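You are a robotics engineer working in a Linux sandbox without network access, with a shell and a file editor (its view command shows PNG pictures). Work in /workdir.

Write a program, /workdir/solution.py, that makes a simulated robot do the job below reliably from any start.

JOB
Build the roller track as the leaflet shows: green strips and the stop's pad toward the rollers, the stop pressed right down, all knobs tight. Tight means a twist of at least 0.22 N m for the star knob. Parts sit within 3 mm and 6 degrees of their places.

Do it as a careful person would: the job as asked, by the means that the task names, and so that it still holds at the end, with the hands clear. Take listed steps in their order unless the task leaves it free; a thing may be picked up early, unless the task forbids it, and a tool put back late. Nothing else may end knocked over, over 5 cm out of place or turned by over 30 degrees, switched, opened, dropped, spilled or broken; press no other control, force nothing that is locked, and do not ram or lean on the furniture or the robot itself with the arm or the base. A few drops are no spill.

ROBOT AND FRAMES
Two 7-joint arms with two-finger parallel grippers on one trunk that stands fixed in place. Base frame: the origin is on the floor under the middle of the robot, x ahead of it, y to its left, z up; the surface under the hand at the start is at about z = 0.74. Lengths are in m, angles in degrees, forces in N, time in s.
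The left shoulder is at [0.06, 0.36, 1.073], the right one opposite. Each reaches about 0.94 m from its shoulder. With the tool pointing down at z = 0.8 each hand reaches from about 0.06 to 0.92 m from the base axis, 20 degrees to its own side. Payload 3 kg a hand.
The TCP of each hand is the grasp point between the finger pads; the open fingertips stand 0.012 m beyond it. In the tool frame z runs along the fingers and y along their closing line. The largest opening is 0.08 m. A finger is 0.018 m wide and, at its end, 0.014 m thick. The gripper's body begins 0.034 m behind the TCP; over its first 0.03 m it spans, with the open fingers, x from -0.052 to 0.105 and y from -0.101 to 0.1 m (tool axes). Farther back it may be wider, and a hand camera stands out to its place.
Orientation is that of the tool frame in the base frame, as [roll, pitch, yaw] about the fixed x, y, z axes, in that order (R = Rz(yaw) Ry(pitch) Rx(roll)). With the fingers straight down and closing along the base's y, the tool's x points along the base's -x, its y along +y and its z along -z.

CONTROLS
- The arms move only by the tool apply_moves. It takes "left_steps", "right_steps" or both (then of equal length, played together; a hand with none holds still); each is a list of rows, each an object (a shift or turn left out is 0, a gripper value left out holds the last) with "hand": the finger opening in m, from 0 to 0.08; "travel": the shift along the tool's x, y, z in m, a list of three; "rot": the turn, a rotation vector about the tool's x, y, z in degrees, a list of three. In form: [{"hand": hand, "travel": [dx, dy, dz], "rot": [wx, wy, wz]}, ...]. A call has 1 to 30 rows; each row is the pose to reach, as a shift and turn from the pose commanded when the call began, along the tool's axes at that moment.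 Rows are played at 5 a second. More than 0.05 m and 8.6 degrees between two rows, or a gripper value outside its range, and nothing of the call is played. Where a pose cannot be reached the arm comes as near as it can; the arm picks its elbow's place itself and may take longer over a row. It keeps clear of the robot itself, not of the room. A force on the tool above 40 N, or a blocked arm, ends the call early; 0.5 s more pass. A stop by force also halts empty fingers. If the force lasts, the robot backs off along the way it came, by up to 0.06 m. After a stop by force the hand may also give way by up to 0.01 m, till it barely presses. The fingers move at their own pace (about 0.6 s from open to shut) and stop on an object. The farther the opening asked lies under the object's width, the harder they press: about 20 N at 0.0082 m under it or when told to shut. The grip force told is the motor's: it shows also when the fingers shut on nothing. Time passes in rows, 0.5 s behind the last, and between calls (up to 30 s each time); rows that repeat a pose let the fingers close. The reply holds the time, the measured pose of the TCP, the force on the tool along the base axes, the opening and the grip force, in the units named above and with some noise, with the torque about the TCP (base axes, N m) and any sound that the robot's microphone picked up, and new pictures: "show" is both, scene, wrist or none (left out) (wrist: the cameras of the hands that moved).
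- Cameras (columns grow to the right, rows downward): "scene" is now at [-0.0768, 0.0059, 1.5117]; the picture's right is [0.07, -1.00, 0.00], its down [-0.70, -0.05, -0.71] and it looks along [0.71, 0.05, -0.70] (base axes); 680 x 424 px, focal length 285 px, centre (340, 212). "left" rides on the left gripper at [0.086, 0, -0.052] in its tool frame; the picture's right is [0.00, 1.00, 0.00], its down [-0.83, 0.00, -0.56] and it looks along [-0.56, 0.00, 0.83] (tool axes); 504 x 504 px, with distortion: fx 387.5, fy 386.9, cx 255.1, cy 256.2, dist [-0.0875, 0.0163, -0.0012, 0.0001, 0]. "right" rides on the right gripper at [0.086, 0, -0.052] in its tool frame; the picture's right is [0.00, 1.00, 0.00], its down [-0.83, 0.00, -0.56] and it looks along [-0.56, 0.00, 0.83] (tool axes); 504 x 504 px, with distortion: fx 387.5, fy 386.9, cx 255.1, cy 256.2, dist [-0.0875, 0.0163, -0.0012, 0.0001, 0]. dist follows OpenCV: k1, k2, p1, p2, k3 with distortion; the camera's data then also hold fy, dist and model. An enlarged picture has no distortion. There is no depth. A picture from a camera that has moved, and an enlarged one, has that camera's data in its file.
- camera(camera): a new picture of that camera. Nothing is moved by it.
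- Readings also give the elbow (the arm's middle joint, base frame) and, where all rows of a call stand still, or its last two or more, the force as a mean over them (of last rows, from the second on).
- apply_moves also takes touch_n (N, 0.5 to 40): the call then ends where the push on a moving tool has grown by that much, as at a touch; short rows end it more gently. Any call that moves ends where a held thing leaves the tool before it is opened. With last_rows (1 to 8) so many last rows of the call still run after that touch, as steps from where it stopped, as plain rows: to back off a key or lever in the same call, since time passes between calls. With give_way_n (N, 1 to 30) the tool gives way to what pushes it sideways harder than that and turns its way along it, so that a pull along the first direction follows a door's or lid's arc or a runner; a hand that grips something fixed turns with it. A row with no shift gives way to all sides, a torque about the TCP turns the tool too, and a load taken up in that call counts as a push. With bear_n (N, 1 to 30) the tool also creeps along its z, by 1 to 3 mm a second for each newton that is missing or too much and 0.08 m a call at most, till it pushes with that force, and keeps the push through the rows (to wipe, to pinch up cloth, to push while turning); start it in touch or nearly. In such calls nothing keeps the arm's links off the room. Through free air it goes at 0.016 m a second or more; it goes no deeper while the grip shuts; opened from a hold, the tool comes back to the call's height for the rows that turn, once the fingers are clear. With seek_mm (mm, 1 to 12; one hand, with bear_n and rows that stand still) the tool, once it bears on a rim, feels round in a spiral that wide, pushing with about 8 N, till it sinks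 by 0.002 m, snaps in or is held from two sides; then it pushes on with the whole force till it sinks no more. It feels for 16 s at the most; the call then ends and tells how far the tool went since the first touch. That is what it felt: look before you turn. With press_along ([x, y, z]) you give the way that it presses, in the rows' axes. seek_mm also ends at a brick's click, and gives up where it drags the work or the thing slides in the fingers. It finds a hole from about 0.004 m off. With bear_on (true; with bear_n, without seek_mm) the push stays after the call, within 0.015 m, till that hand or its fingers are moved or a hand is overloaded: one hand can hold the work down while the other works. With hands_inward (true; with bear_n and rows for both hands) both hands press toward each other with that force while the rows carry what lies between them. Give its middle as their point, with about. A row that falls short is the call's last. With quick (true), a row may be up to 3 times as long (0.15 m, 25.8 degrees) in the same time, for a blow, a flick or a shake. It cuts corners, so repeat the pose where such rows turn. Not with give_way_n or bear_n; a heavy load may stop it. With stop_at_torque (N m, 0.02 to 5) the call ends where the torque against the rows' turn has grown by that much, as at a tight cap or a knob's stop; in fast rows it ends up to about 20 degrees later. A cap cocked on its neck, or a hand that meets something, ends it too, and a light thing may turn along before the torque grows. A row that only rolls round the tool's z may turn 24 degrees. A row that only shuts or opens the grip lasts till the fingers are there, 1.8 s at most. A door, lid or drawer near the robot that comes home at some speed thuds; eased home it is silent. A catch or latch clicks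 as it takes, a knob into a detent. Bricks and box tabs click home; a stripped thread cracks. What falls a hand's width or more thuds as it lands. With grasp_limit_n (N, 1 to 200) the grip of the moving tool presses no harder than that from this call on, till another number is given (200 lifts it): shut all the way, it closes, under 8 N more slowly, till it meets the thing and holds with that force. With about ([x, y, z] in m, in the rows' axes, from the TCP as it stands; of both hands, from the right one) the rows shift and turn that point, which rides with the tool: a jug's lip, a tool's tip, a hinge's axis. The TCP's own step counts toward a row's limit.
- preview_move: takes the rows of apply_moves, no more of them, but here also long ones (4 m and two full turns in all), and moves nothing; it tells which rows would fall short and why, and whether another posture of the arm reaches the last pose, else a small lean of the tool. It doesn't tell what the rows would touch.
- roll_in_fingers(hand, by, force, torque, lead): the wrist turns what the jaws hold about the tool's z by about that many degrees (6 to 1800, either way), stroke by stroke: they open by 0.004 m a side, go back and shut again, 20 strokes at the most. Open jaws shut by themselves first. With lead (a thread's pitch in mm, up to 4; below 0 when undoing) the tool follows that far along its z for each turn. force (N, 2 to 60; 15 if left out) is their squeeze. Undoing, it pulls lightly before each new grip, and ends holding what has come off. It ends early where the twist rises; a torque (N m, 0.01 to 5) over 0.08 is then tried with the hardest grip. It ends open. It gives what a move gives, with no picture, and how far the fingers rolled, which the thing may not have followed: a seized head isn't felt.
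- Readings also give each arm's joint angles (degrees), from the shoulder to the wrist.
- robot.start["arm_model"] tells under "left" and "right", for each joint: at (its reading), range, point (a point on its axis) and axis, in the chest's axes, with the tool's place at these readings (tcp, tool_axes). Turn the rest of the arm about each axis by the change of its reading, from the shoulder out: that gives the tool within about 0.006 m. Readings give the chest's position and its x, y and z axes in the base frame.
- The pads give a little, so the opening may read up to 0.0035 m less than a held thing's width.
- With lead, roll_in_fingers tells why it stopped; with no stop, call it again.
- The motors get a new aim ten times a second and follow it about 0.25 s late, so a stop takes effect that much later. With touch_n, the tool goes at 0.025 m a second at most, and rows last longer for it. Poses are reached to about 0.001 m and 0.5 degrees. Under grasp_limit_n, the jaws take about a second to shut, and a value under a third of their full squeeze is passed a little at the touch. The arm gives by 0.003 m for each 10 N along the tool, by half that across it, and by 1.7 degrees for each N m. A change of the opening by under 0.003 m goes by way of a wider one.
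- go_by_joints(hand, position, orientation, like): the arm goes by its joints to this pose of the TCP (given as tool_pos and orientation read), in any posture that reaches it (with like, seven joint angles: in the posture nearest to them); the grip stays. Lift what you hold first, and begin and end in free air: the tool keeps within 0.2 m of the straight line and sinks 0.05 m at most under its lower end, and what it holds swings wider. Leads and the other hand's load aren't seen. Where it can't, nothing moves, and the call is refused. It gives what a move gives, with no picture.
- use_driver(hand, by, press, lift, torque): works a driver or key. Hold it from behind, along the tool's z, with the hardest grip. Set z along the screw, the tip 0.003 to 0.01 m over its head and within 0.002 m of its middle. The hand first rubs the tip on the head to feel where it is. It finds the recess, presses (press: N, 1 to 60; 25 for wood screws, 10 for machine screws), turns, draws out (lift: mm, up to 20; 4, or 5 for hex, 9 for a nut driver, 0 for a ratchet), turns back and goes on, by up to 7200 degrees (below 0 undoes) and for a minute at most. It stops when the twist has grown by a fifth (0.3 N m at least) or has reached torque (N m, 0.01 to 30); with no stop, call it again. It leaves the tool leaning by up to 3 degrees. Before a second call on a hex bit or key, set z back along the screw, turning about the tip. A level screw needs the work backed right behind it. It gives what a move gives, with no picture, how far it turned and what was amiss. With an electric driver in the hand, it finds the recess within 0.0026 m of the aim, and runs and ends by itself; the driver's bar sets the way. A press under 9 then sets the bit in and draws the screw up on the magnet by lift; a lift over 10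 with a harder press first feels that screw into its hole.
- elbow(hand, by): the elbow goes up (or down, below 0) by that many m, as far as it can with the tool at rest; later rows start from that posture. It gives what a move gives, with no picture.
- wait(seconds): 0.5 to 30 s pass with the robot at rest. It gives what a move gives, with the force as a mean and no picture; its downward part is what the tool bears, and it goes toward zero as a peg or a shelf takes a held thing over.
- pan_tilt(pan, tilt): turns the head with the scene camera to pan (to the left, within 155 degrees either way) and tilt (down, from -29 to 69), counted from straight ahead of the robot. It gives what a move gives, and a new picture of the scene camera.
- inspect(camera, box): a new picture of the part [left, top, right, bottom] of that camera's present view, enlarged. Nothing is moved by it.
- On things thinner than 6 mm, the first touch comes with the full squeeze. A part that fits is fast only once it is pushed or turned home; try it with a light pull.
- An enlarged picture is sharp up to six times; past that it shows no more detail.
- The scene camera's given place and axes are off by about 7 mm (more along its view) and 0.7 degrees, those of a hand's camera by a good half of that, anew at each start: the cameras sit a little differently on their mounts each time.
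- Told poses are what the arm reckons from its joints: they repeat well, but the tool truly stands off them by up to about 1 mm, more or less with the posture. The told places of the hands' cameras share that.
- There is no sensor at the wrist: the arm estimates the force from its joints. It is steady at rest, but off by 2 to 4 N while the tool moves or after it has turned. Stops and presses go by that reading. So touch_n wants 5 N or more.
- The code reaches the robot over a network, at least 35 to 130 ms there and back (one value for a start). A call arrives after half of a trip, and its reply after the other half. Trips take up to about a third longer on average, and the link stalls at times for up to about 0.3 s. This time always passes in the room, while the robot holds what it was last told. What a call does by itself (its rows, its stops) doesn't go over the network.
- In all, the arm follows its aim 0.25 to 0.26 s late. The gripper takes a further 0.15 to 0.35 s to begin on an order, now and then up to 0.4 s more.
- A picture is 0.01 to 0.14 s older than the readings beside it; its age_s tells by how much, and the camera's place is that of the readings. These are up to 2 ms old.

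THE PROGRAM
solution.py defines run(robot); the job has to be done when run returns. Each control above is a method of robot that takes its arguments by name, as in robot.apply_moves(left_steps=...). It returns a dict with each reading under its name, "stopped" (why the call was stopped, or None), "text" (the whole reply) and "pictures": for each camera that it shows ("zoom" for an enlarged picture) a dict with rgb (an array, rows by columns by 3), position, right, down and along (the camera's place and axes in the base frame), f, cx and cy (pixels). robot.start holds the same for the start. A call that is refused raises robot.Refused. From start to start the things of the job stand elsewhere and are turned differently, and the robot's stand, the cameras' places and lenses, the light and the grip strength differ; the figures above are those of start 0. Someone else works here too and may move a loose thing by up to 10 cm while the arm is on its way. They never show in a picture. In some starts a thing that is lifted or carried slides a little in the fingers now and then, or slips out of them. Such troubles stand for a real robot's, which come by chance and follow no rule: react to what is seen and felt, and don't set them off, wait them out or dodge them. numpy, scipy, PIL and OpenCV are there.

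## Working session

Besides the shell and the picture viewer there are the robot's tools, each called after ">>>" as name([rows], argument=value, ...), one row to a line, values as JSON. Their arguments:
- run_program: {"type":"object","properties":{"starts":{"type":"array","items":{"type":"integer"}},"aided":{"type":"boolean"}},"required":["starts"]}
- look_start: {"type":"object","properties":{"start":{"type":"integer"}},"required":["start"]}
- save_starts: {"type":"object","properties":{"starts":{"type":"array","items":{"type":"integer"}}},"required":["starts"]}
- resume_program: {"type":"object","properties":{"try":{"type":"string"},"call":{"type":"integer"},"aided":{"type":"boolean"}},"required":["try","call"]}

Start 0 reads:
time: 0.0
left_tool_pos: [0.5624, 0.3397, 1.0298]
left_orientation: [180.0, 0.0, 179.8]
left_wrist_force: [0.0, 0.0, 0.0]
left_ft_torque: [0.0, 0.0, 0.0]
left_width: 0.0801
left_grip_force: 0.0
left_joint angles: [-0.9, -4.9, 3.1, 130.7, 0.3, 54.1, 1.9]
left_elbow: [0.1149, 0.356, 1.3949]
right_tool_pos: [0.6317, -0.2836, 1.0918]
right_orientation: [-180.0, 0.0, 179.9]
right_wrist_force: [0.0, 0.0, 0.0]
right_ft_torque: [0.0, 0.0, 0.0]
right_width: 0.0801
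right_grip_force: 0.1
right_joint angles: [5.2, 4.1, 2.5, 110.3, -0.2, 65.6, 7.8]
right_elbow: [0.164, -0.3469, 1.3817]
chest position: [0.0, 0.0001, 1.073]
chest axes: [[1.0, 0.0, 0.0], [0.0, 1.0, 0.0], [0.0, 0.0, 1.0]]
head pan, tilt: [3.9, 44.7]
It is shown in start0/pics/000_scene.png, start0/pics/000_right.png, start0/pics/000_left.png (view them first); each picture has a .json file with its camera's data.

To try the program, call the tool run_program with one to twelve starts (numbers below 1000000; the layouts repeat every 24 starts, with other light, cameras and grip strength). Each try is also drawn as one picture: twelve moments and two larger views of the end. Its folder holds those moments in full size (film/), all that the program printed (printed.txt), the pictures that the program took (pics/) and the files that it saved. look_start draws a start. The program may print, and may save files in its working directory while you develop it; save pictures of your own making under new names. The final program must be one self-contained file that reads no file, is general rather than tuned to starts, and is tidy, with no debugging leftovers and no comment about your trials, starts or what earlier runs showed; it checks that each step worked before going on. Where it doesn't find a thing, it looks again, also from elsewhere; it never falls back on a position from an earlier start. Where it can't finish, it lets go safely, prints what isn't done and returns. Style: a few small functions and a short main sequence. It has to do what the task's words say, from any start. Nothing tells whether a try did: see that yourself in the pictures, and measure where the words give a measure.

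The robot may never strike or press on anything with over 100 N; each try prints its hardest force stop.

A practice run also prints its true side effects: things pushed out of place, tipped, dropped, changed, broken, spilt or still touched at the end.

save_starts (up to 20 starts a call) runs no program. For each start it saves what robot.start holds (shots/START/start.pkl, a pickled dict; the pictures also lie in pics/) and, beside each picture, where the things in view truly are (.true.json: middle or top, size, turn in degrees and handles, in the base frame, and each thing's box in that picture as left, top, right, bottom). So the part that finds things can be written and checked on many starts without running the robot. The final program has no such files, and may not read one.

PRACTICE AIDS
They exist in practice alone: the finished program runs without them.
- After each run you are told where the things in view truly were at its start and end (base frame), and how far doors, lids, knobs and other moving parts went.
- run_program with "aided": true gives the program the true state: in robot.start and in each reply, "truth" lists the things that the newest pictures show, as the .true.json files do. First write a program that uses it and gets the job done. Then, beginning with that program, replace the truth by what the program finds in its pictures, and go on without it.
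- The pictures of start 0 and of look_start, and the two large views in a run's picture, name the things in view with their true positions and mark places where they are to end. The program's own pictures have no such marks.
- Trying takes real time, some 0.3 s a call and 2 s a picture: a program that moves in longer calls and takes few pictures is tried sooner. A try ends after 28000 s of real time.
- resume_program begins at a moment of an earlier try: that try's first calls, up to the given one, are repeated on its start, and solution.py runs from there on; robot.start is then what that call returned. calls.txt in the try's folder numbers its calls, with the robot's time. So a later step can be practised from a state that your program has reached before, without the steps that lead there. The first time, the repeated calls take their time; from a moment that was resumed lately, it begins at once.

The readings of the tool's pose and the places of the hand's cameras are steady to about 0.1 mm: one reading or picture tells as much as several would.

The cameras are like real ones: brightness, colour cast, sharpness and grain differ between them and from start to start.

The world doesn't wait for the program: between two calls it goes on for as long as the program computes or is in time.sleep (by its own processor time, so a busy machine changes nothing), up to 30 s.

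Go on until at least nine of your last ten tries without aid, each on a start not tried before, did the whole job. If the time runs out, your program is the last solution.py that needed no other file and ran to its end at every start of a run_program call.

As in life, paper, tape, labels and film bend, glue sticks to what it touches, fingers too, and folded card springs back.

```bash
cd /workdir; ls -laR . | head -50; cat start0/pics/*.json
```

```text
.:
total 16
drwxr-xr-x  4 agent agent 4096 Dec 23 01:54 .
drwxr-xr-x 22 root  root  4096 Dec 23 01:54 ..
drwxr-xr-x  2 agent agent 4096 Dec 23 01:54 pics
drwxr-xr-x  3 agent agent 4096 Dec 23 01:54 start0

./pics:
total 8
drwxr-xr-x 2 agent agent 4096 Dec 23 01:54 .
drwxr-xr-x 4 agent agent 4096 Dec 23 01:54 ..

./start0:
total 12
drwxr-xr-x 3 agent agent 4096 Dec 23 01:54 .
drwxr-xr-x 4 agent agent 4096 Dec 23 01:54 ..
drwxr-xr-x 2 agent agent 4096 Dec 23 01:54 pics

./start0/pics:
total 1096
drwxr-xr-x 2 agent agent   4096 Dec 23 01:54 .
drwxr-xr-x 3 agent agent   4096 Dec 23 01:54 ..
-rw-r--r-- 1 agent agent    271 Jan  1  1970 000_left.json
-rw-r--r-- 1 agent agent 333933 Jan  1  1970 000_left.png
-rw-r--r-- 1 agent agent    275 Jan  1  1970 000_right.json
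-rw-r--r-- 1 agent agent 330800 Jan  1  1970 000_right.png
-rw-r--r-- 1 agent agent    198 Jan  1  1970 000_scene.json
-rw-r--r-- 1 agent agent 432176 Jan  1  1970 000_scene.png
{"position": [0.475, 0.339, 1.0816], "right": [0.0032, 1.0, 0.0008], "down": [0.827, -0.0031, 0.5621], "along": [0.5621, -0.0011, -0.827], "f": 387.5, "cx": 255.1, "cy": 256.2, "fy": 386.9, "dist": [-0.0875, 0.0163, -0.0012, 0.0001, 0], "model": "radial", "age_s": 0.046}{"position": [0.5457, -0.283, 1.1434], "right": [0.0015, 1.0, 0.0008], "down": [0.8267, -0.0017, 0.5625], "along": [0.5625, -0.0001, -0.8267], "f": 387.5, "cx": 255.1, "cy": 256.2, "fy": 386.9, "dist": [-0.0875, 0.0163, -0.0012, 0.0001, 0], "model": "radial", "age_s": 0.038}{"position": [-0.0768, 0.0059, 1.5117], "right": [0.0677, -0.9977, 0.0], "down": [-0.7016, -0.0476, -0.711], "along": [0.7093, 0.0482, -0.7032], "f": 285.0, "cx": 340.0, "cy": 212.0, "age_s": 0.046}
```

View /workdir/start0/pics/000_scene.png

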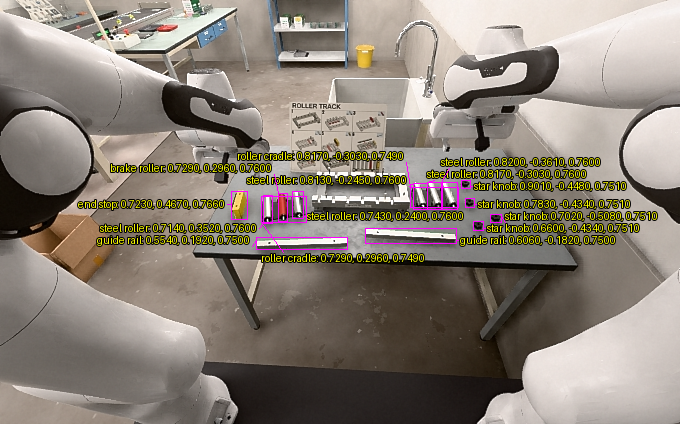

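View /workdir/start0/pics/000_right.png

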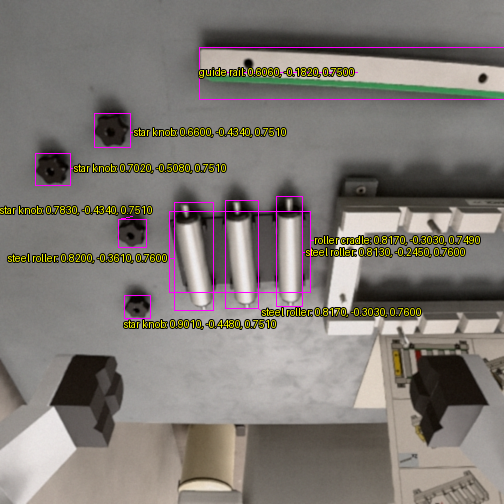

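View /workdir/start0/pics/000_left.png

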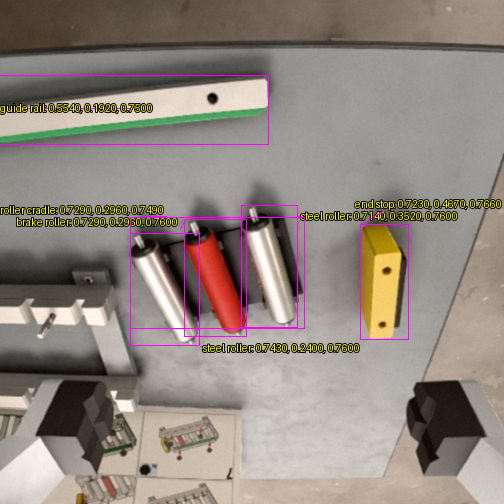

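>>> save_starts(starts=[0,1,2,3,4,5,6,7,8,9,10,11])

```text
shots/0: start.pkl, pics/000_scene.true.json, pics/000_right.true.json, pics/000_left.true.json
shots/1: start.pkl, pics/000_scene.true.json, pics/000_right.true.json, pics/000_left.true.json
shots/2: start.pkl, pics/000_scene.true.json, pics/000_right.true.json, pics/000_left.true.json
shots/3: start.pkl, pics/000_scene.true.json, pics/000_right.true.json, pics/000_left.true.json
shots/4: start.pkl, pics/000_scene.true.json, pics/000_right.true.json, pics/000_left.true.json
shots/5: start.pkl, pics/000_scene.true.json, pics/000_right.true.json, pics/000_left.true.json
shots/6: start.pkl, pics/000_scene.true.json, pics/000_right.true.json, pics/000_left.true.json
shots/7: start.pkl, pics/000_scene.true.json, pics/000_right.true.json, pics/000_left.true.json
shots/8: start.pkl, pics/000_scene.true.json, pics/000_right.true.json, pics/000_left.true.json
shots/9: start.pkl, pics/000_scene.true.json, pics/000_right.true.json, pics/000_left.true.json
shots/10: start.pkl, pics/000_scene.true.json, pics/000_right.true.json, pics/000_left.true.json
shots/11: start.pkl, pics/000_scene.true.json, pics/000_right.true.json, pics/000_left.true.json
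```

```bash
cd /workdir; nproc; free -g; python3 -c "import cv2, scipy, numpy, sys; print(cv2.__version__, scipy.__version__, numpy.__version__, sys.version)"; pip list 2>/dev/null
```

```text
2
               total        used        free      shared  buff/cache   available
Mem:               3           0           3           0           0           3
Swap:              0           0           0
4.12.0 1.16.1 2.3.5 3.13.15 (main, Aug  5 2026, 12:25:43) [GCC 15.3.0]
```

```bash
cd /workdir; cat shots/0/pics/000_scene.true.json; echo; python3 -c "
import pickle
d=pickle.load(open('shots/0/start.pkl','rb'))
for k,v in d.items():
    if k=='pictures':
        for c,p in v.items(): print(c,{a:(b if a!='rgb' else b.shape) for a,b in p.items()})
    else: print(k,repr(v))
"
```

```text
{"time_s": 0.0, "things": [{"name": "steel roller", "centre": [0.714, 0.352, 0.76], "size": [0.029, 0.156, 0.029], "yaw": -75.0, "tilt": 0, "foot_top_z": [0.745, 0.774], "box": [263, 195, 272, 223]}, {"name": "steel roller", "centre": [0.743, 0.24, 0.76], "size": [0.029, 0.156, 0.029], "yaw": -75.0, "tilt": 0, "foot_top_z": [0.745, 0.774], "box": [292, 191, 303, 218]}, {"name": "steel roller", "centre": [0.813, -0.245, 0.76], "size": [0.029, 0.156, 0.029], "yaw": -86.0, "tilt": 0, "foot_top_z": [0.745, 0.774], "box": [413, 183, 427, 209]}, {"name": "steel roller", "centre": [0.817, -0.303, 0.76], "size": [0.029, 0.156, 0.029], "yaw": -86.0, "tilt": 0, "foot_top_z": [0.745, 0.774], "box": [427, 182, 442, 209]}, {"name": "brake roller", "centre": [0.729, 0.296, 0.76], "size": [0.029, 0.156, 0.029], "yaw": -75.0, "tilt": 0, "foot_top_z": [0.745, 0.774], "box": [278, 193, 287, 221]}, {"name": "steel roller", "centre": [0.82, -0.361, 0.76], "size": [0.029, 0.156, 0.029], "yaw": -86.0, "tilt": 0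, "foot_top_z": [0.745, 0.774], "box": [441, 182, 457, 209]}, {"name": "guide rail", "centre": [0.554, 0.192, 0.75], "size": [0.312, 0.028, 0.02], "yaw": -85.0, "tilt": 0, "foot_top_z": [0.74, 0.76], "box": [256, 237, 347, 249]}, {"name": "guide rail", "centre": [0.606, -0.182, 0.75], "size": [0.312, 0.028, 0.02], "yaw": -92.0, "tilt": 0, "foot_top_z": [0.74, 0.76], "box": [365, 228, 456, 243]}, {"name": "star knob", "centre": [0.702, -0.508, 0.751], "size": [0.034, 0.032, 0.022], "yaw": -118.0, "tilt": 0, "foot_top_z": [0.74, 0.762], "box": [490, 214, 501, 222]}, {"name": "star knob", "centre": [0.66, -0.434, 0.751], "size": [0.034, 0.032, 0.022], "yaw": -118.0, "tilt": 0, "foot_top_z": [0.74, 0.762], "box": [473, 221, 483, 230]}, {"name": "star knob", "centre": [0.783, -0.434, 0.751], "size": [0.034, 0.032, 0.022], "yaw": -103.0, "tilt": 0, "foot_top_z": [0.74, 0.762], "box": [465, 198, 474, 207]}, {"name": "star knob", "centre": [0.901, -0.448, 0.751], "size": [0.034, 0.032, 0.022], "yaw": -125.0, "tilt": 0, "foot_top_z": [0.74, 0.762], "box": [461, 180, 470, 188]}, {"name": "end stop", "centre": [0.723, 0.467, 0.766], "size": [0.032, 0.11, 0.052], "yaw": -83.0, "tilt": 0, "foot_top_z": [0.74, 0.792], "box": [231, 191, 247, 219]}, {"name": "roller cradle", "centre": [0.729, 0.296, 0.749], "size": [0.168, 0.1, 0.019], "yaw": -75.0, "tilt": 0, "foot_top_z": [0.74, 0.759], "box": [261, 196, 306, 222]}, {"name": "roller cradle", "centre": [0.817, -0.303, 0.749], "size": [0.168, 0.1, 0.019], "yaw": -86.0, "tilt": 0, "foot_top_z": [0.74, 0.759], "box": [410, 187, 458, 207]}]}
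stopped None
text 'time: 0.0\nleft_tool_pos: [0.5624, 0.3397, 1.0298]\nleft_orientation: [180.0, 0.0, 179.8]\nleft_wrist_force: [0.0, 0.0, 0.0]\nleft_ft_torque: [0.0, 0.0, 0.0]\nleft_width: 0.0801\nleft_grip_force: 0.0\nleft_joint angles: [-0.9, -4.9, 3.1, 130.7, 0.3, 54.1, 1.9]\nleft_elbow: [0.1149, 0.356, 1.3949]\nright_tool_pos: [0.6317, -0.2836, 1.0918]\nright_orientation: [-180.0, 0.0, 179.9]\nright_wrist_force: [0.0, 0.0, 0.0]\nright_ft_torque: [0.0, 0.0, 0.0]\nright_width: 0.0801\nright_grip_force: 0.1\nright_joint angles: [5.2, 4.1, 2.5, 110.3, -0.2, 65.6, 7.8]\nright_elbow: [0.164, -0.3469, 1.3817]\nchest position: [0.0, 0.0001, 1.073]\nchest axes: [[1.0, 0.0, 0.0], [0.0, 1.0, 0.0], [0.0, 0.0, 1.0]]\nhead pan, tilt: [3.9, 44.7]'
time 0.0
left_tool_pos [0.5624, 0.3397, 1.0298]
left_orientation [180.0, 0.0, 179.8]
left_wrist_force [0.0, 0.0, 0.0]
left_ft_torque [0.0, 0.0, 0.0]
left_width 0.0801
left_grip_force 0.0
left_joint angles [-0.9, -4.9, 3.1, 130.7, 0.3, 54.1, 1.9]
left_elbow [0.1149, 0.356, 1.3949]
right_tool_pos [0.6317, -0.2836, 1.0918]
right_orientation [-180.0, 0.0, 179.9]
right_wrist_force [0.0, 0.0, 0.0]
right_ft_torque [0.0, 0.0, 0.0]
right_width 0.0801
right_grip_force 0.1
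right_joint angles [5.2, 4.1, 2.5, 110.3, -0.2, 65.6, 7.8]
right_elbow [0.164, -0.3469, 1.3817]
chest position [0.0, 0.0001, 1.073]
chest axes [[1.0, 0.0, 0.0], [0.0, 1.0, 0.0], [0.0, 0.0, 1.0]]
head pan, tilt [3.9, 44.7]
scene {'position': array([-0.0768,  0.0059,  1.5117]), 'right': array([ 0.0677, -0.9977,  0.    ]), 'down': array([-0.7016, -0.0476, -0.711 ]), 'along': array([ 0.7093,  0.0482, -0.7032]), 'f': 285.0, 'cx': 340.0, 'cy': 212.0, 'age_s': 0.046, 'rgb': (424, 680, 3)}
right {'position': array([ 0.5457, -0.283 ,  1.1434]), 'right': array([1.5e-03, 1.0e+00, 8.0e-04]), 'down': array([ 0.8267, -0.0017,  0.5625]), 'along': array([ 5.625e-01, -1.000e-04, -8.267e-01]), 'f': 387.5, 'cx': 255.1, 'cy': 256.2, 'fy': 386.9, 'dist': array([-0.0875,  0.0163, -0.0012,  0.0001,  0.    ]), 'model': 'radial', 'age_s': 0.038, 'rgb': (504, 504, 3)}
left {'position': array([0.475 , 0.339 , 1.0816]), 'right': array([3.2e-03, 1.0e+00, 8.0e-04]), 'down': array([ 0.827 , -0.0031,  0.5621]), 'along': array([ 0.5621, -0.0011, -0.827 ]), 'f': 387.5, 'cx': 255.1, 'cy': 256.2, 'fy': 386.9, 'dist': array([-0.0875,  0.0163, -0.0012,  0.0001,  0.    ]), 'model': 'radial', 'age_s': 0.046, 'rgb': (504, 504, 3)}
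arm_model {'left': {'at': [-0.86, -4.86, 3.13, 130.72, 0.32, 54.14, 1.92], 'range': [[-164.0, 164.0], [-99.0, 99.0], [-164.0, 164.0], [6.0, 174.0], [-164.0, 164.0], [-33.0, 179.0], [-209.0, 119.0]], 'point': [[0.06, 0.36, 0.0], [0.06, 0.36, 0.0], [0.0332, 0.3596, 0.3149], [0.1154, 0.3563, 0.3218], [0.4746, 0.3429, 0.1637], [0.4746, 0.3429, 0.1637], [0.5626, 0.3397, 0.0567]], 'axis': [[0.0, 0.0, -1.0], [-0.0151, 0.9999, 0.0], [0.0847, 0.0013, -0.9964], [0.0394, 0.9992, 0.0046], [-0.8099, 0.0292, 0.5858], [0.0361, 0.9994, 0.0001], [0.0, -0.0001, 1.0]], 'slides': [False, False, False, False, False, False, False], 'tcp': [0.5626, 0.3397, -0.0433], 'tool_axes': [[-1.0, 0.0027, 0.0], [0.0027, 1.0, 0.0001], [0.0, 0.0001, -1.0]]}, 'right': {'at': [5.22, 4.08, 2.46, 110.33, -0.18, 65.57, 7.8], 'range': [[-164.0, 164.0], [-99.0, 99.0], [-164.0, 164.0], [6.0, 174.0], [-164.0, 164.0], [-33.0, 179.0], [-209.0, 119.0]], 'point': [[0.06, -0.36, 0.0], [0.06, -0.36, 0.0], [0.0824, -0.358, 0.3152], [0.1639, -0.347, 0.3093], [0.5442, -0.2955, 0.2258], [0.5442, -0.2955, 0.2258], [0.6315, -0.2836, 0.1188]], 'axis': [[0.0, 0.0, 1.0], [-0.091, 0.9958, 0.0], [0.0708, 0.0065, 0.9975], [-0.1335, 0.991, 0.003], [0.9023, 0.1228, -0.4132], [-0.1348, 0.9909, 0.0002], [0.0004, 0.0003, -1.0]], 'slides': [False, False, False, False, False, False, False], 'tcp': [0.6315, -0.2835, 0.0188], 'tool_axes': [[-1.0, 0.001, -0.0004], [0.001, 1.0, 0.0003], [0.0004, 0.0003, -1.0]]}}
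```

>>> save_starts(starts=[12,13,14,15,16,17,18,19,20,21,22,23])

```text
shots/12: start.pkl, pics/000_scene.true.json, pics/000_right.true.json, pics/000_left.true.json
shots/13: start.pkl, pics/000_scene.true.json, pics/000_right.true.json, pics/000_left.true.json
shots/14: start.pkl, pics/000_scene.true.json, pics/000_right.true.json, pics/000_left.true.json
shots/15: start.pkl, pics/000_scene.true.json, pics/000_right.true.json, pics/000_left.true.json
shots/16: start.pkl, pics/000_scene.true.json, pics/000_right.true.json, pics/000_left.true.json
shots/17: start.pkl, pics/000_scene.true.json, pics/000_right.true.json, pics/000_left.true.json
shots/18: start.pkl, pics/000_scene.true.json, pics/000_right.true.json, pics/000_left.true.json
shots/19: start.pkl, pics/000_scene.true.json, pics/000_right.true.json, pics/000_left.true.json
shots/20: start.pkl, pics/000_scene.true.json, pics/000_right.true.json, pics/000_left.true.json
shots/21: start.pkl, pics/000_scene.true.json, pics/000_right.true.json, pics/000_left.true.json
shots/22: start.pkl, pics/000_scene.true.json, pics/000_right.true.json, pics/000_left.true.json
shots/23: start.pkl, pics/000_scene.true.json, pics/000_right.true.json, pics/000_left.true.json
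```

```bash
cd /workdir; mkdir -p tmp; cat > tmp/mont.py <<'E'
import sys,cv2,numpy as np
def mont(files,out,cols=3,scale=1.0,crop=None):
    ims=[]
    for f in files:
        im=cv2.imread(f) if isinstance(f,str) else f
        if crop: im=im[crop[1]:crop[3],crop[0]:crop[2]]
        if scale!=1: im=cv2.resize(im,None,fx=scale,fy=scale,interpolation=cv2.INTER_CUBIC if scale>1 else cv2.INTER_AREA)
        ims.append(im)
    h=max(i.shape[0] for i in ims); w=max(i.shape[1] for i in ims)
    rows=(len(ims)+cols-1)//cols
    M=np.zeros((rows*h,cols*w,3),np.uint8)
    for k,i in enumerate(ims):
        M[(k//cols)*h:(k//cols)*h+i.shape[0],(k%cols)*w:(k%cols)*w+i.shape[1]]=i
    cv2.imwrite(out,M)
if __name__=='__main__':
    mont(sys.argv[4:],sys.argv[1],int(sys.argv[2]),float(sys.argv[3]))
E
python3 -c "
import sys; sys.path.insert(0,'tmp')
from mont import mont
mont([f'shots/{i}/pics/000_scene.png' for i in range(12)],'tmp/a.png',3,1.5,(150,80,600,300))
mont([f'shots/{i}/pics/000_scene.png' for i in range(12,24)],'tmp/b.png',3,1.5,(150,80,600,300))
import json,pickle
for i in range(24):
    d=pickle.load(open(f'shots/{i}/start.pkl','rb'))
    print(i,d['left_tool_pos'],d['right_tool_pos'],d['head pan, tilt'],d['chest position'],d['pictures']['scene']['f'],d['pictures']['left']['f'],d['pictures']['right']['f'])
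    for t in json.load(open(f'shots/{i}/pics/000_scene.true.json'))['things']:
        if 'steel' not in t['name']: print('    ',t['name'],t['centre'],t['yaw'],t['size'])
" > tmp/lay.txt; head -150 tmp/lay.txt
```

```text
0 [0.5624, 0.3397, 1.0298] [0.6317, -0.2836, 1.0918] [3.9, 44.7] [0.0, 0.0001, 1.073] 285.0 387.5 387.5
     brake roller [0.729, 0.296, 0.76] -75.0 [0.029, 0.156, 0.029]
     guide rail [0.554, 0.192, 0.75] -85.0 [0.312, 0.028, 0.02]
     guide rail [0.606, -0.182, 0.75] -92.0 [0.312, 0.028, 0.02]
     star knob [0.702, -0.508, 0.751] -118.0 [0.034, 0.032, 0.022]
     star knob [0.66, -0.434, 0.751] -118.0 [0.034, 0.032, 0.022]
     star knob [0.783, -0.434, 0.751] -103.0 [0.034, 0.032, 0.022]
     star knob [0.901, -0.448, 0.751] -125.0 [0.034, 0.032, 0.022]
     end stop [0.723, 0.467, 0.766] -83.0 [0.032, 0.11, 0.052]
     roller cradle [0.729, 0.296, 0.749] -75.0 [0.168, 0.1, 0.019]
     roller cradle [0.817, -0.303, 0.749] -86.0 [0.168, 0.1, 0.019]
1 [0.5514, 0.3488, 1.0677] [0.5455, -0.128, 1.0708] [1.1, 43.5] [0.0, 0.0002, 1.0729] 336.1 387.5 387.5
     brake roller [0.774, 0.296, 0.76] -95.0 [0.029, 0.156, 0.029]
     guide rail [0.624, 0.258, 0.75] -84.0 [0.312, 0.028, 0.02]
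     guide rail [0.63, -0.207, 0.75] -98.0 [0.312, 0.028, 0.02]
     star knob [0.586, -0.445, 0.751] -94.0 [0.034, 0.032, 0.022]
     star knob [0.702, -0.359, 0.751] -100.0 [0.034, 0.032, 0.022]
     star knob [0.697, -0.45, 0.751] -97.0 [0.034, 0.032, 0.022]
     star knob [0.904, -0.47, 0.751] -72.0 [0.034, 0.032, 0.022]
     end stop [0.817, 0.468, 0.766] -121.0 [0.032, 0.11, 0.052]
     roller cradle [0.774, 0.296, 0.749] -95.0 [0.168, 0.1, 0.019]
2 [0.5895, 0.2395, 1.1134] [0.5689, -0.2165, 1.1088] [-0.9, 43.9] [-0.0, 0.0001, 1.0729] 350.2 387.5 387.5
     brake roller [0.723, 0.31, 0.76] -95.0 [0.029, 0.156, 0.029]
     guide rail [0.574, 0.295, 0.75] -92.0 [0.312, 0.028, 0.02]
     guide rail [0.552, -0.247, 0.75] -85.0 [0.312, 0.028, 0.02]
     star knob [0.68, -0.506, 0.751] -100.0 [0.034, 0.032, 0.022]
     star knob [0.716, -0.44, 0.751] -103.0 [0.034, 0.032, 0.022]
     star knob [0.847, -0.33, 0.751] -60.0 [0.034, 0.032, 0.022]
     star knob [0.91, -0.398, 0.751] -118.0 [0.034, 0.032, 0.022]
     end stop [0.854, 0.484, 0.766] -105.0 [0.032, 0.11, 0.052]
     roller cradle [0.723, 0.31, 0.749] -95.0 [0.168, 0.1, 0.019]
     roller cradle [0.716, -0.315, 0.749] -96.0 [0.168, 0.1, 0.019]
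3 [0.5722, 0.3029, 1.1075] [0.601, -0.1877, 1.0501] [2.8, 45.2] [-0.0, -0.0001, 1.0731] 281.6 387.5 387.5
     brake roller [0.819, 0.305, 0.76] -116.0 [0.029, 0.156, 0.029]
     guide rail [0.588, 0.272, 0.75] -101.0 [0.312, 0.028, 0.02]
     guide rail [0.577, -0.242, 0.75] -96.0 [0.312, 0.028, 0.02]
     star knob [0.624, -0.45, 0.751] -106.0 [0.034, 0.032, 0.022]
     star knob [0.725, -0.5, 0.751] -80.0 [0.034, 0.032, 0.022]
     star knob [0.851, -0.335, 0.751] -51.0 [0.034, 0.032, 0.022]
     star knob [0.853, -0.483, 0.751] -106.0 [0.034, 0.032, 0.022]
     end stop [0.754, 0.457, 0.766] -66.0 [0.032, 0.11, 0.052]
     roller cradle [0.713, -0.311, 0.749] -90.0 [0.168, 0.1, 0.019]
     roller cradle [0.819, 0.305, 0.749] -116.0 [0.168, 0.1, 0.019]
4 [0.5823, 0.2554, 1.0604] [0.6119, -0.2691, 1.0391] [-3.1, 44.7] [-0.0001, -0.0, 1.073] 316.9 387.5 387.5
     brake roller [0.786, 0.313, 0.76] -102.0 [0.029, 0.156, 0.029]
     guide rail [0.597, 0.291, 0.75] -68.0 [0.312, 0.028, 0.02]
     guide rail [0.589, -0.263, 0.75] -88.0 [0.312, 0.028, 0.02]
     star knob [0.649, -0.412, 0.751] -76.0 [0.034, 0.032, 0.022]
     star knob [0.708, -0.493, 0.751] -94.0 [0.034, 0.032, 0.022]
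     star knob [0.799, -0.497, 0.751] -90.0 [0.034, 0.032, 0.022]
     star knob [0.893, -0.374, 0.751] -108.0 [0.034, 0.032, 0.022]
     end stop [0.826, 0.45, 0.766] -85.0 [0.032, 0.11, 0.052]
     roller cradle [0.776, -0.319, 0.749] -93.0 [0.168, 0.1, 0.019]
     roller cradle [0.786, 0.313, 0.749] -102.0 [0.168, 0.1, 0.019]
5 [0.4952, 0.2169, 1.0885] [0.6541, -0.175, 1.1194] [0.7, 43.7] [0.0001, 0.0, 1.073] 347.2 387.5 387.5
     brake roller [0.762, 0.314, 0.76] -83.0 [0.029, 0.156, 0.029]
     guide rail [0.573, 0.246, 0.75] -94.0 [0.312, 0.028, 0.02]
     guide rail [0.586, -0.297, 0.75] -79.0 [0.312, 0.028, 0.02]
     star knob [0.737, -0.516, 0.751] -82.0 [0.034, 0.032, 0.022]
     star knob [0.714, -0.438, 0.751] -92.0 [0.034, 0.032, 0.022]
     star knob [0.793, -0.451, 0.751] -78.0 [0.034, 0.032, 0.022]
     star knob [0.878, -0.442, 0.751] -64.0 [0.034, 0.032, 0.022]
     end stop [0.749, 0.455, 0.766] -98.0 [0.032, 0.11, 0.052]
     roller cradle [0.759, -0.305, 0.749] -98.0 [0.168, 0.1, 0.019]
     roller cradle [0.762, 0.314, 0.749] -83.0 [0.168, 0.1, 0.019]
6 [0.5688, 0.218, 1.0308] [0.627, -0.2878, 1.0672] [-4.4, 42.6] [0.0, -0.0001, 1.073] 327.7 387.5 387.5
     brake roller [0.785, 0.32, 0.76] -88.0 [0.029, 0.156, 0.029]
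     guide rail [0.615, 0.156, 0.75] -82.0 [0.312, 0.028, 0.02]
     guide rail [0.585, -0.186, 0.75] -89.0 [0.312, 0.028, 0.02]
     star knob [0.599, -0.451, 0.751] -87.0 [0.034, 0.032, 0.022]
     star knob [0.654, -0.476, 0.751] -121.0 [0.034, 0.032, 0.022]
     star knob [0.784, -0.466, 0.751] -107.0 [0.034, 0.032, 0.022]
     star knob [0.889, -0.418, 0.751] -112.0 [0.034, 0.032, 0.022]
     end stop [0.79, 0.469, 0.766] -56.0 [0.032, 0.11, 0.052]
     roller cradle [0.759, -0.306, 0.749] -106.0 [0.168, 0.1, 0.019]
     roller cradle [0.785, 0.32, 0.749] -88.0 [0.168, 0.1, 0.019]
7 [0.6163, 0.3234, 1.0696] [0.6286, -0.1815, 1.0483] [-4.0, 43.1] [0.0, 0.0002, 1.0729] 287.4 387.5 387.5
     brake roller [0.825, 0.28, 0.76] -92.0 [0.029, 0.156, 0.029]
     guide rail [0.598, 0.239, 0.75] -105.0 [0.312, 0.028, 0.02]
     guide rail [0.592, -0.342, 0.75] -98.0 [0.312, 0.028, 0.02]
     star knob [0.669, -0.423, 0.751] -91.0 [0.034, 0.032, 0.022]
     star knob [0.829, -0.507, 0.751] -114.0 [0.034, 0.032, 0.022]
     star knob [0.788, -0.449, 0.751] -96.0 [0.034, 0.032, 0.022]
     star knob [0.727, -0.465, 0.751] -113.0 [0.034, 0.032, 0.022]
     end stop [0.721, 0.465, 0.766] -129.0 [0.032, 0.11, 0.052]
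     roller cradle [0.825, 0.28, 0.749] -92.0 [0.168, 0.1, 0.019]
     roller cradle [0.836, -0.313, 0.749] -74.0 [0.168, 0.1, 0.019]
8 [0.5475, 0.201, 1.0963] [0.6434, -0.2002, 1.022] [-0.9, 42.5] [0.0002, 0.0001, 1.0732] 283.9 387.5 387.5
     brake roller [0.748, 0.305, 0.76] -93.0 [0.029, 0.156, 0.029]
     guide rail [0.633, 0.183, 0.75] -91.0 [0.312, 0.028, 0.02]
     guide rail [0.59, -0.202, 0.75] -90.0 [0.312, 0.028, 0.02]
     star knob [0.563, -0.431, 0.751] -99.0 [0.034, 0.032, 0.022]
     star knob [0.686, -0.457, 0.751] -107.0 [0.034, 0.032, 0.022]
     star knob [0.766, -0.488, 0.751] -112.0 [0.034, 0.032, 0.022]
     star knob [0.864, -0.33, 0.751] -103.0 [0.034, 0.032, 0.022]
     end stop [0.657, 0.447, 0.766] -79.0 [0.032, 0.11, 0.052]
     roller cradle [0.735, -0.306, 0.749] -91.0 [0.168, 0.1, 0.019]
     roller cradle [0.748, 0.305, 0.749] -93.0 [0.168, 0.1, 0.019]
9 [0.5535, 0.3445, 1.088] [0.5627, -0.1436, 1.0233] [2.6, 44.2] [-0.0, -0.0001, 1.073] 264.3 387.5 387.5
     brake roller [0.786, 0.297, 0.76] -104.0 [0.029, 0.156, 0.029]
     guide rail [0.63, 0.306, 0.75] -90.0 [0.312, 0.028, 0.02]
     guide rail [0.576, -0.251, 0.75] -95.0 [0.312, 0.028, 0.02]
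     star knob [0.638, -0.446, 0.751] -64.0 [0.034, 0.032, 0.022]
     star knob [0.842, -0.35, 0.751] -72.0 [0.034, 0.032, 0.022]
     star knob [0.778, -0.474, 0.751] -71.0 [0.034, 0.032, 0.022]
     star knob [0.886, -0.451, 0.751] -96.0 [0.034, 0.032, 0.022]
     end stop [0.754, 0.464, 0.766] -86.0 [0.032, 0.11, 0.052]
     roller cradle [0.719, -0.3, 0.749] -92.0 [0.168, 0.1, 0.019]
     roller cradle [0.786, 0.297, 0.749] -104.0 [0.168, 0.1, 0.019]
10 [0.4723, 0.2279, 1.1041] [0.6127, -0.2494, 1.042] [-1.4, 43.4] [0.0002, 0.0, 1.0731] 271.7 387.5 387.5
     brake roller [0.738, 0.296, 0.76] -88.0 [0.029, 0.156, 0.029]
     guide rail [0.622, 0.186, 0.75] -90.0 [0.312, 0.028, 0.02]
     guide rail [0.596, -0.178, 0.75] -100.0 [0.312, 0.028, 0.02]
     star knob [0.571, -0.393, 0.751] -99.0 [0.034, 0.032, 0.022]
     star knob [0.712, -0.472, 0.751] -59.0 [0.034, 0.032, 0.022]
     star knob [0.784, -0.495, 0.751] -112.0 [0.034, 0.032, 0.022]
     star knob [0.867, -0.484, 0.751] -55.0 [0.034, 0.032, 0.022]
     end stop [0.673, 0.433, 0.766] -96.0 [0.032, 0.11, 0.052]
     roller cradle [0.803, -0.324, 0.749] -78.0 [0.168, 0.1, 0.019]
11 [0.4837, 0.2829, 1.082] [0.5398, -0.1914, 1.0888] [-1.7, 43.3] [0.0001, -0.0, 1.0728] 310.3 387.5 387.5
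     brake roller [0.779, 0.294, 0.76] -68.0 [0.029, 0.156, 0.029]
     guide rail [0.563, 0.192, 0.75] -90.0 [0.312, 0.028, 0.02]
     guide rail [0.583, -0.236, 0.75] -105.0 [0.312, 0.028, 0.02]
     star knob [0.66, -0.431, 0.751] -88.0 [0.034, 0.032, 0.022]
     star knob [0.687, -0.338, 0.751] -127.0 [0.034, 0.032, 0.022]
     star knob [0.721, -0.47, 0.751] -116.0 [0.034, 0.032, 0.022]
     star knob [0.797, -0.433, 0.751] -66.0 [0.034, 0.032, 0.022]
     end stop [0.848, 0.473, 0.766] -65.0 [0.032, 0.11, 0.052]
     roller cradle [0.779, 0.294, 0.749] -68.0 [0.168, 0.1, 0.019]
12 [0.5665, 0.316, 1.0264] [0.5003, -0.1939, 1.0954] [4.7, 44.5] [0.0, 0.0002, 1.0731] 281.3 387.5 387.5
     brake roller [0.752, 0.305, 0.76] -64.0 [0.029, 0.156, 0.029]
     guide rail [0.583, 0.222, 0.75] -84.0 [0.312, 0.028, 0.02]
     guide rail [0.579, -0.21, 0.75] -100.0 [0.312, 0.028, 0.02]
     star knob [0.612, -0.427, 0.751] -117.0 [0.034, 0.032, 0.022]
     star knob [0.707, -0.458, 0.751] -110.0 [0.034, 0.032, 0.022]
     star knob [0.794, -0.427, 0.751] -94.0 [0.034, 0.032, 0.022]
     star knob [0.941, -0.35, 0.751] -54.0 [0.034, 0.032, 0.022]
     end stop [0.626, 0.451, 0.766] -73.0 [0.032, 0.11, 0.052]
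     roller cradle [0.752, 0.305, 0.749] -64.0 [0.168, 0.1, 0.019]
     roller cradle [0.736, -0.299, 0.749] -90.0 [0.168, 0.1, 0.019]
13 [0.6166, 0.2698, 1.1004] [0.6249, -0.2396, 1.0542] [0.6, 43.7] [0.0001, 0.0001, 1.073] 253.7 387.5 387.5
     brake roller [0.823, 0.289, 0.76] -98.0 [0.029, 0.156, 0.029]
     guide rail [0.665, 0.17, 0.75] -95.0 [0.312, 0.028, 0.02]
     guide rail [0.595, -0.246, 0.75] -76.0 [0.312, 0.028, 0.02]
     star knob [0.64, -0.474, 0.751] -78.0 [0.034, 0.032, 0.022]
     star knob [0.695, -0.332, 0.751] -79.0 [0.034, 0.032, 0.022]
     star knob [0.7, -0.453, 0.751] -87.0 [0.034, 0.032, 0.022]
     star knob [0.878, -0.458, 0.751] -94.0 [0.034, 0.032, 0.022]
     end stop [0.64, 0.385, 0.766] -120.0 [0.032, 0.11, 0.052]
     roller cradle [0.808, -0.303, 0.749] -89.0 [0.168, 0.1, 0.019]
```

View /workdir/tmp/a.png

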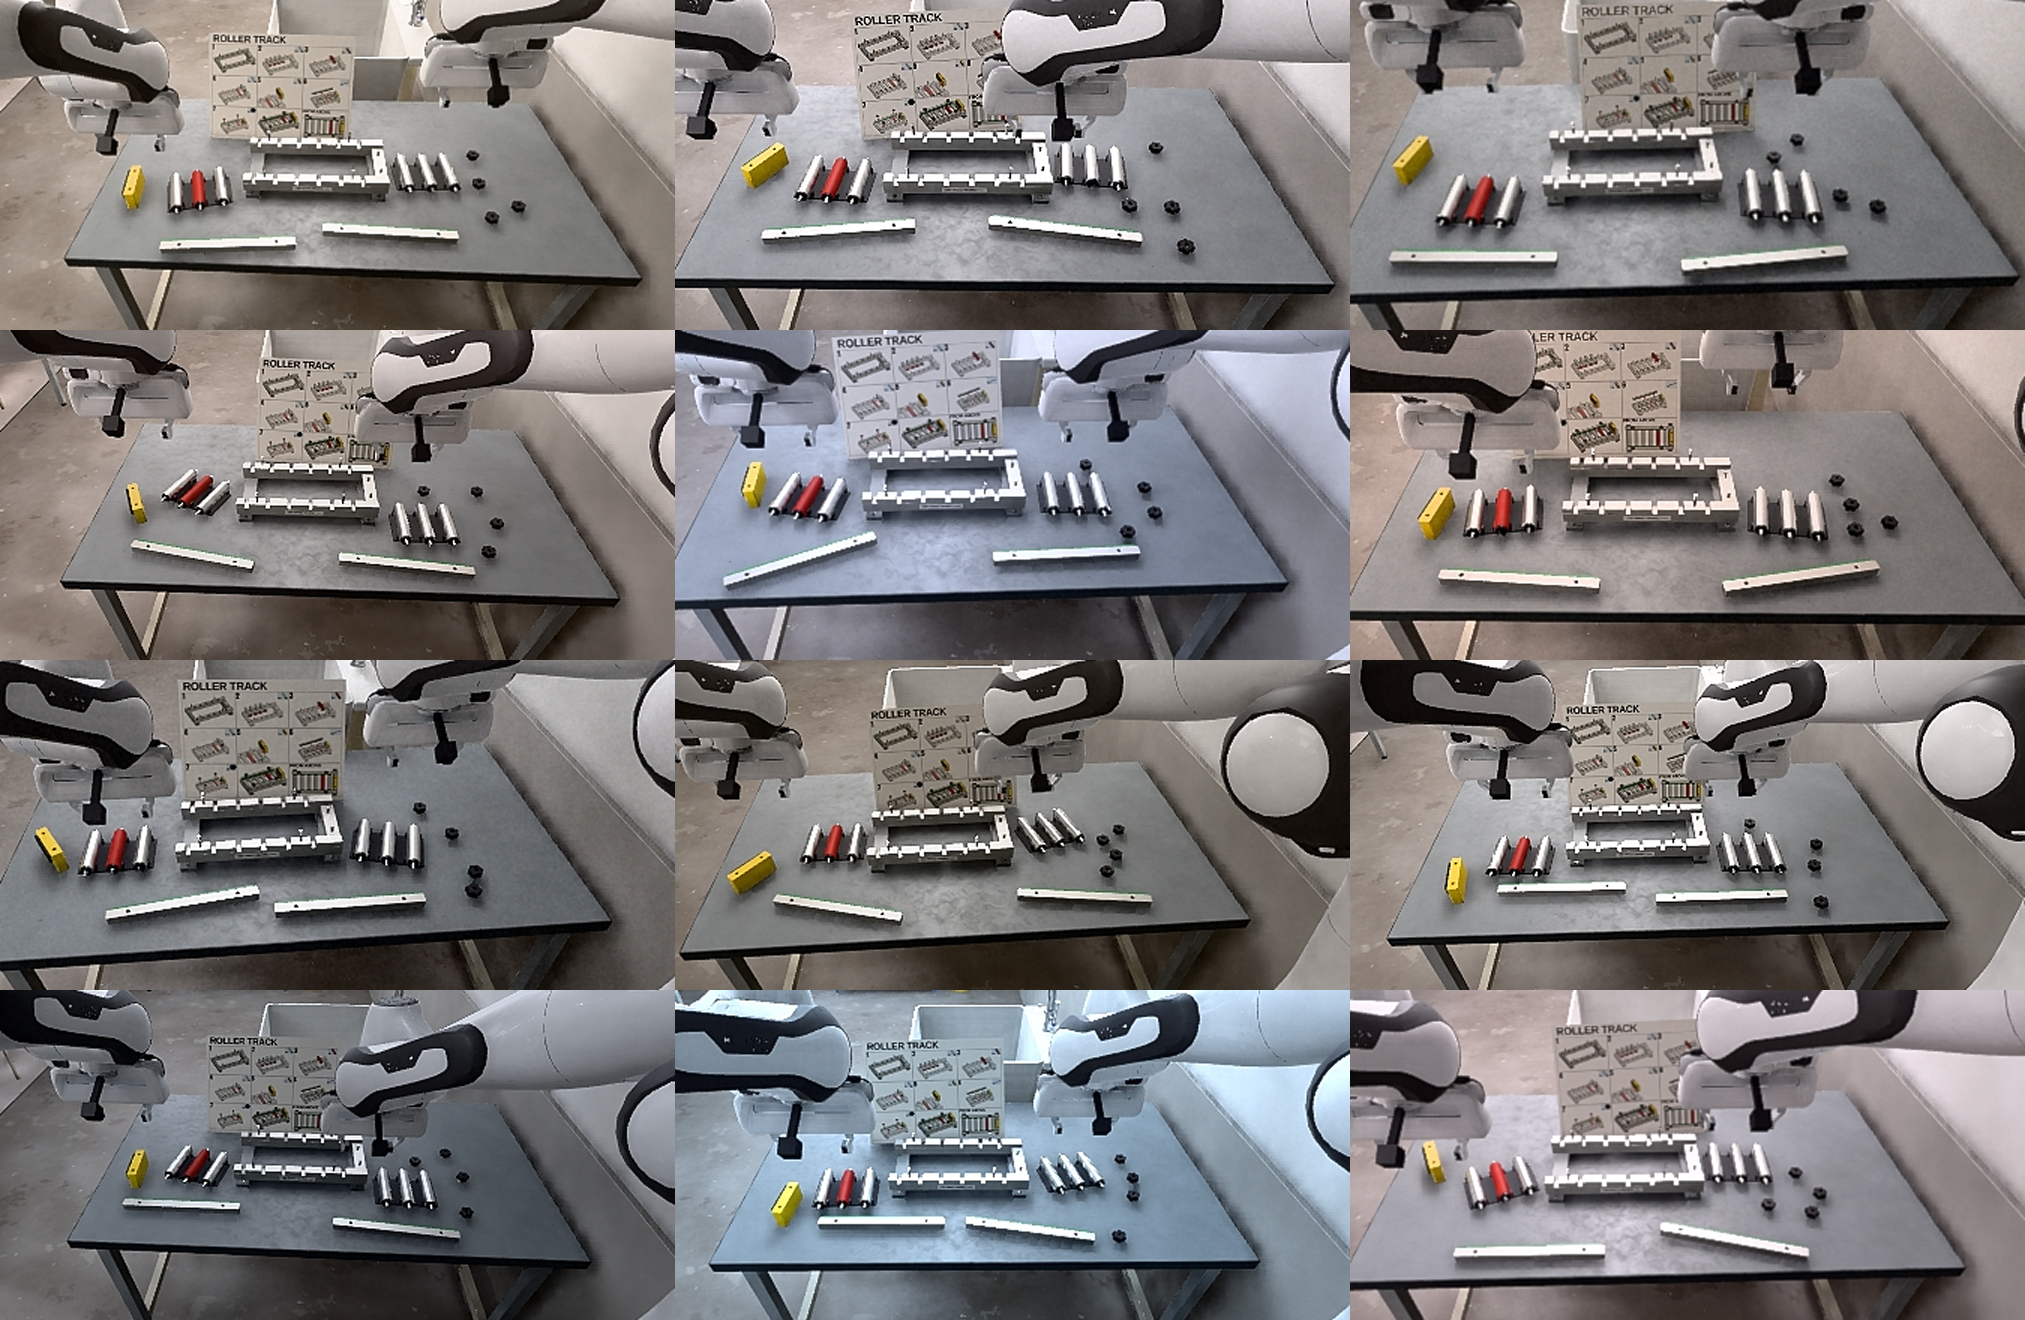

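View /workdir/tmp/b.png

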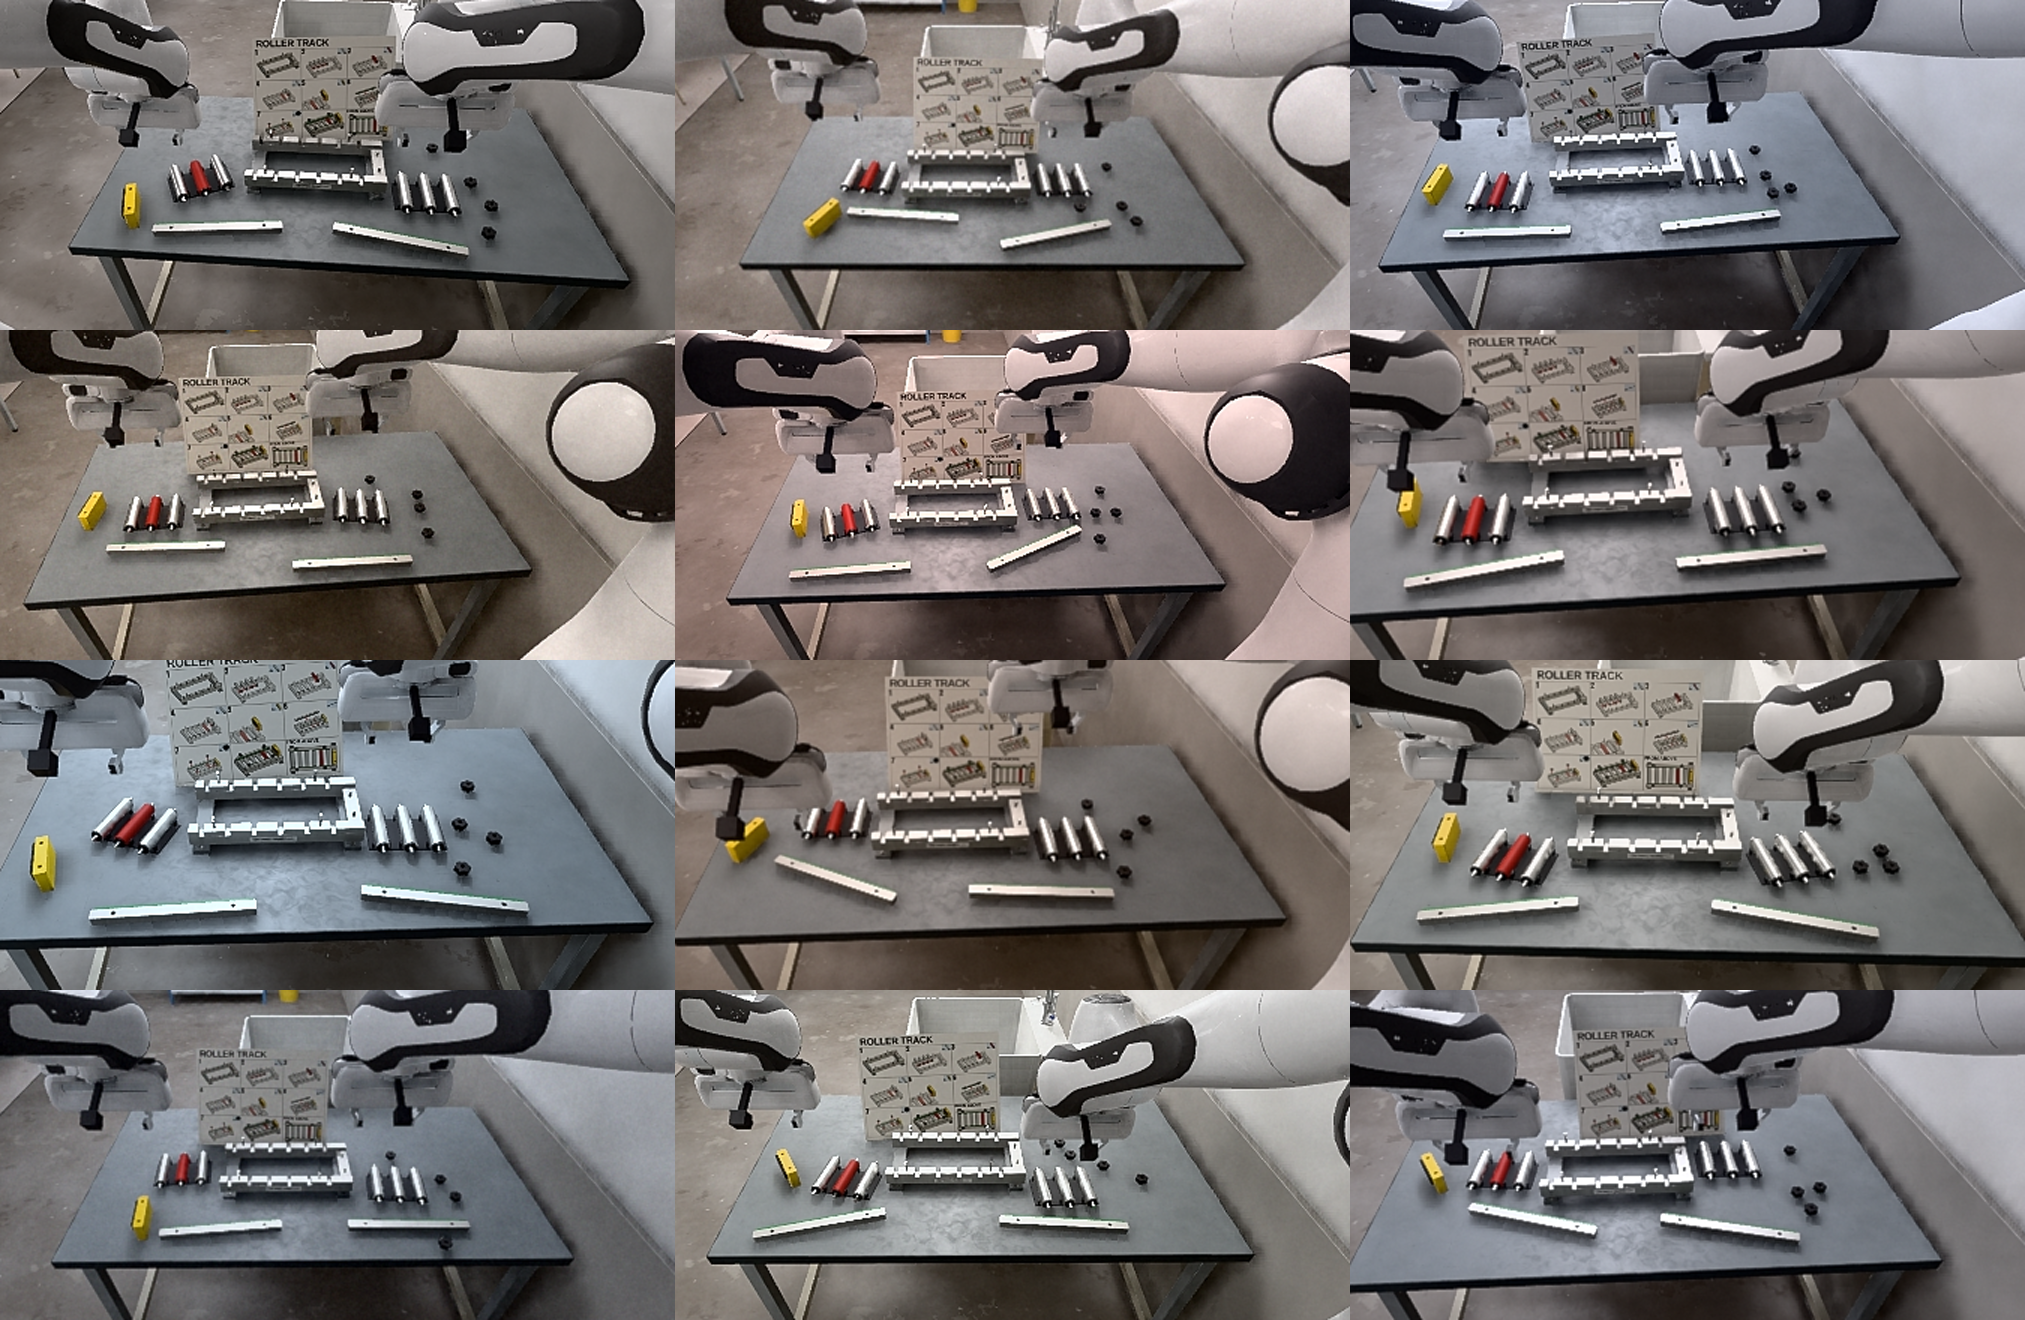

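```bash
cd /workdir; cat > solution.py <<'E'
import numpy as np
def run(robot):
    r=robot.inspect(camera='scene',box=[280,95,400,180])
    print(r['text']); print({k:(v if k!='rgb' else v.shape) for k,v in r['pictures']['zoom'].items()})
    for b in ([285,100,345,145],[335,100,395,145],[285,135,345,180],[335,135,395,180],[300,160,420,225]):
        r=robot.inspect(camera='scene',box=b)
        print({k:(v if k!='rgb' else v.shape) for k,v in r['pictures']['zoom'].items()})
E
```

```text
(no output)
```

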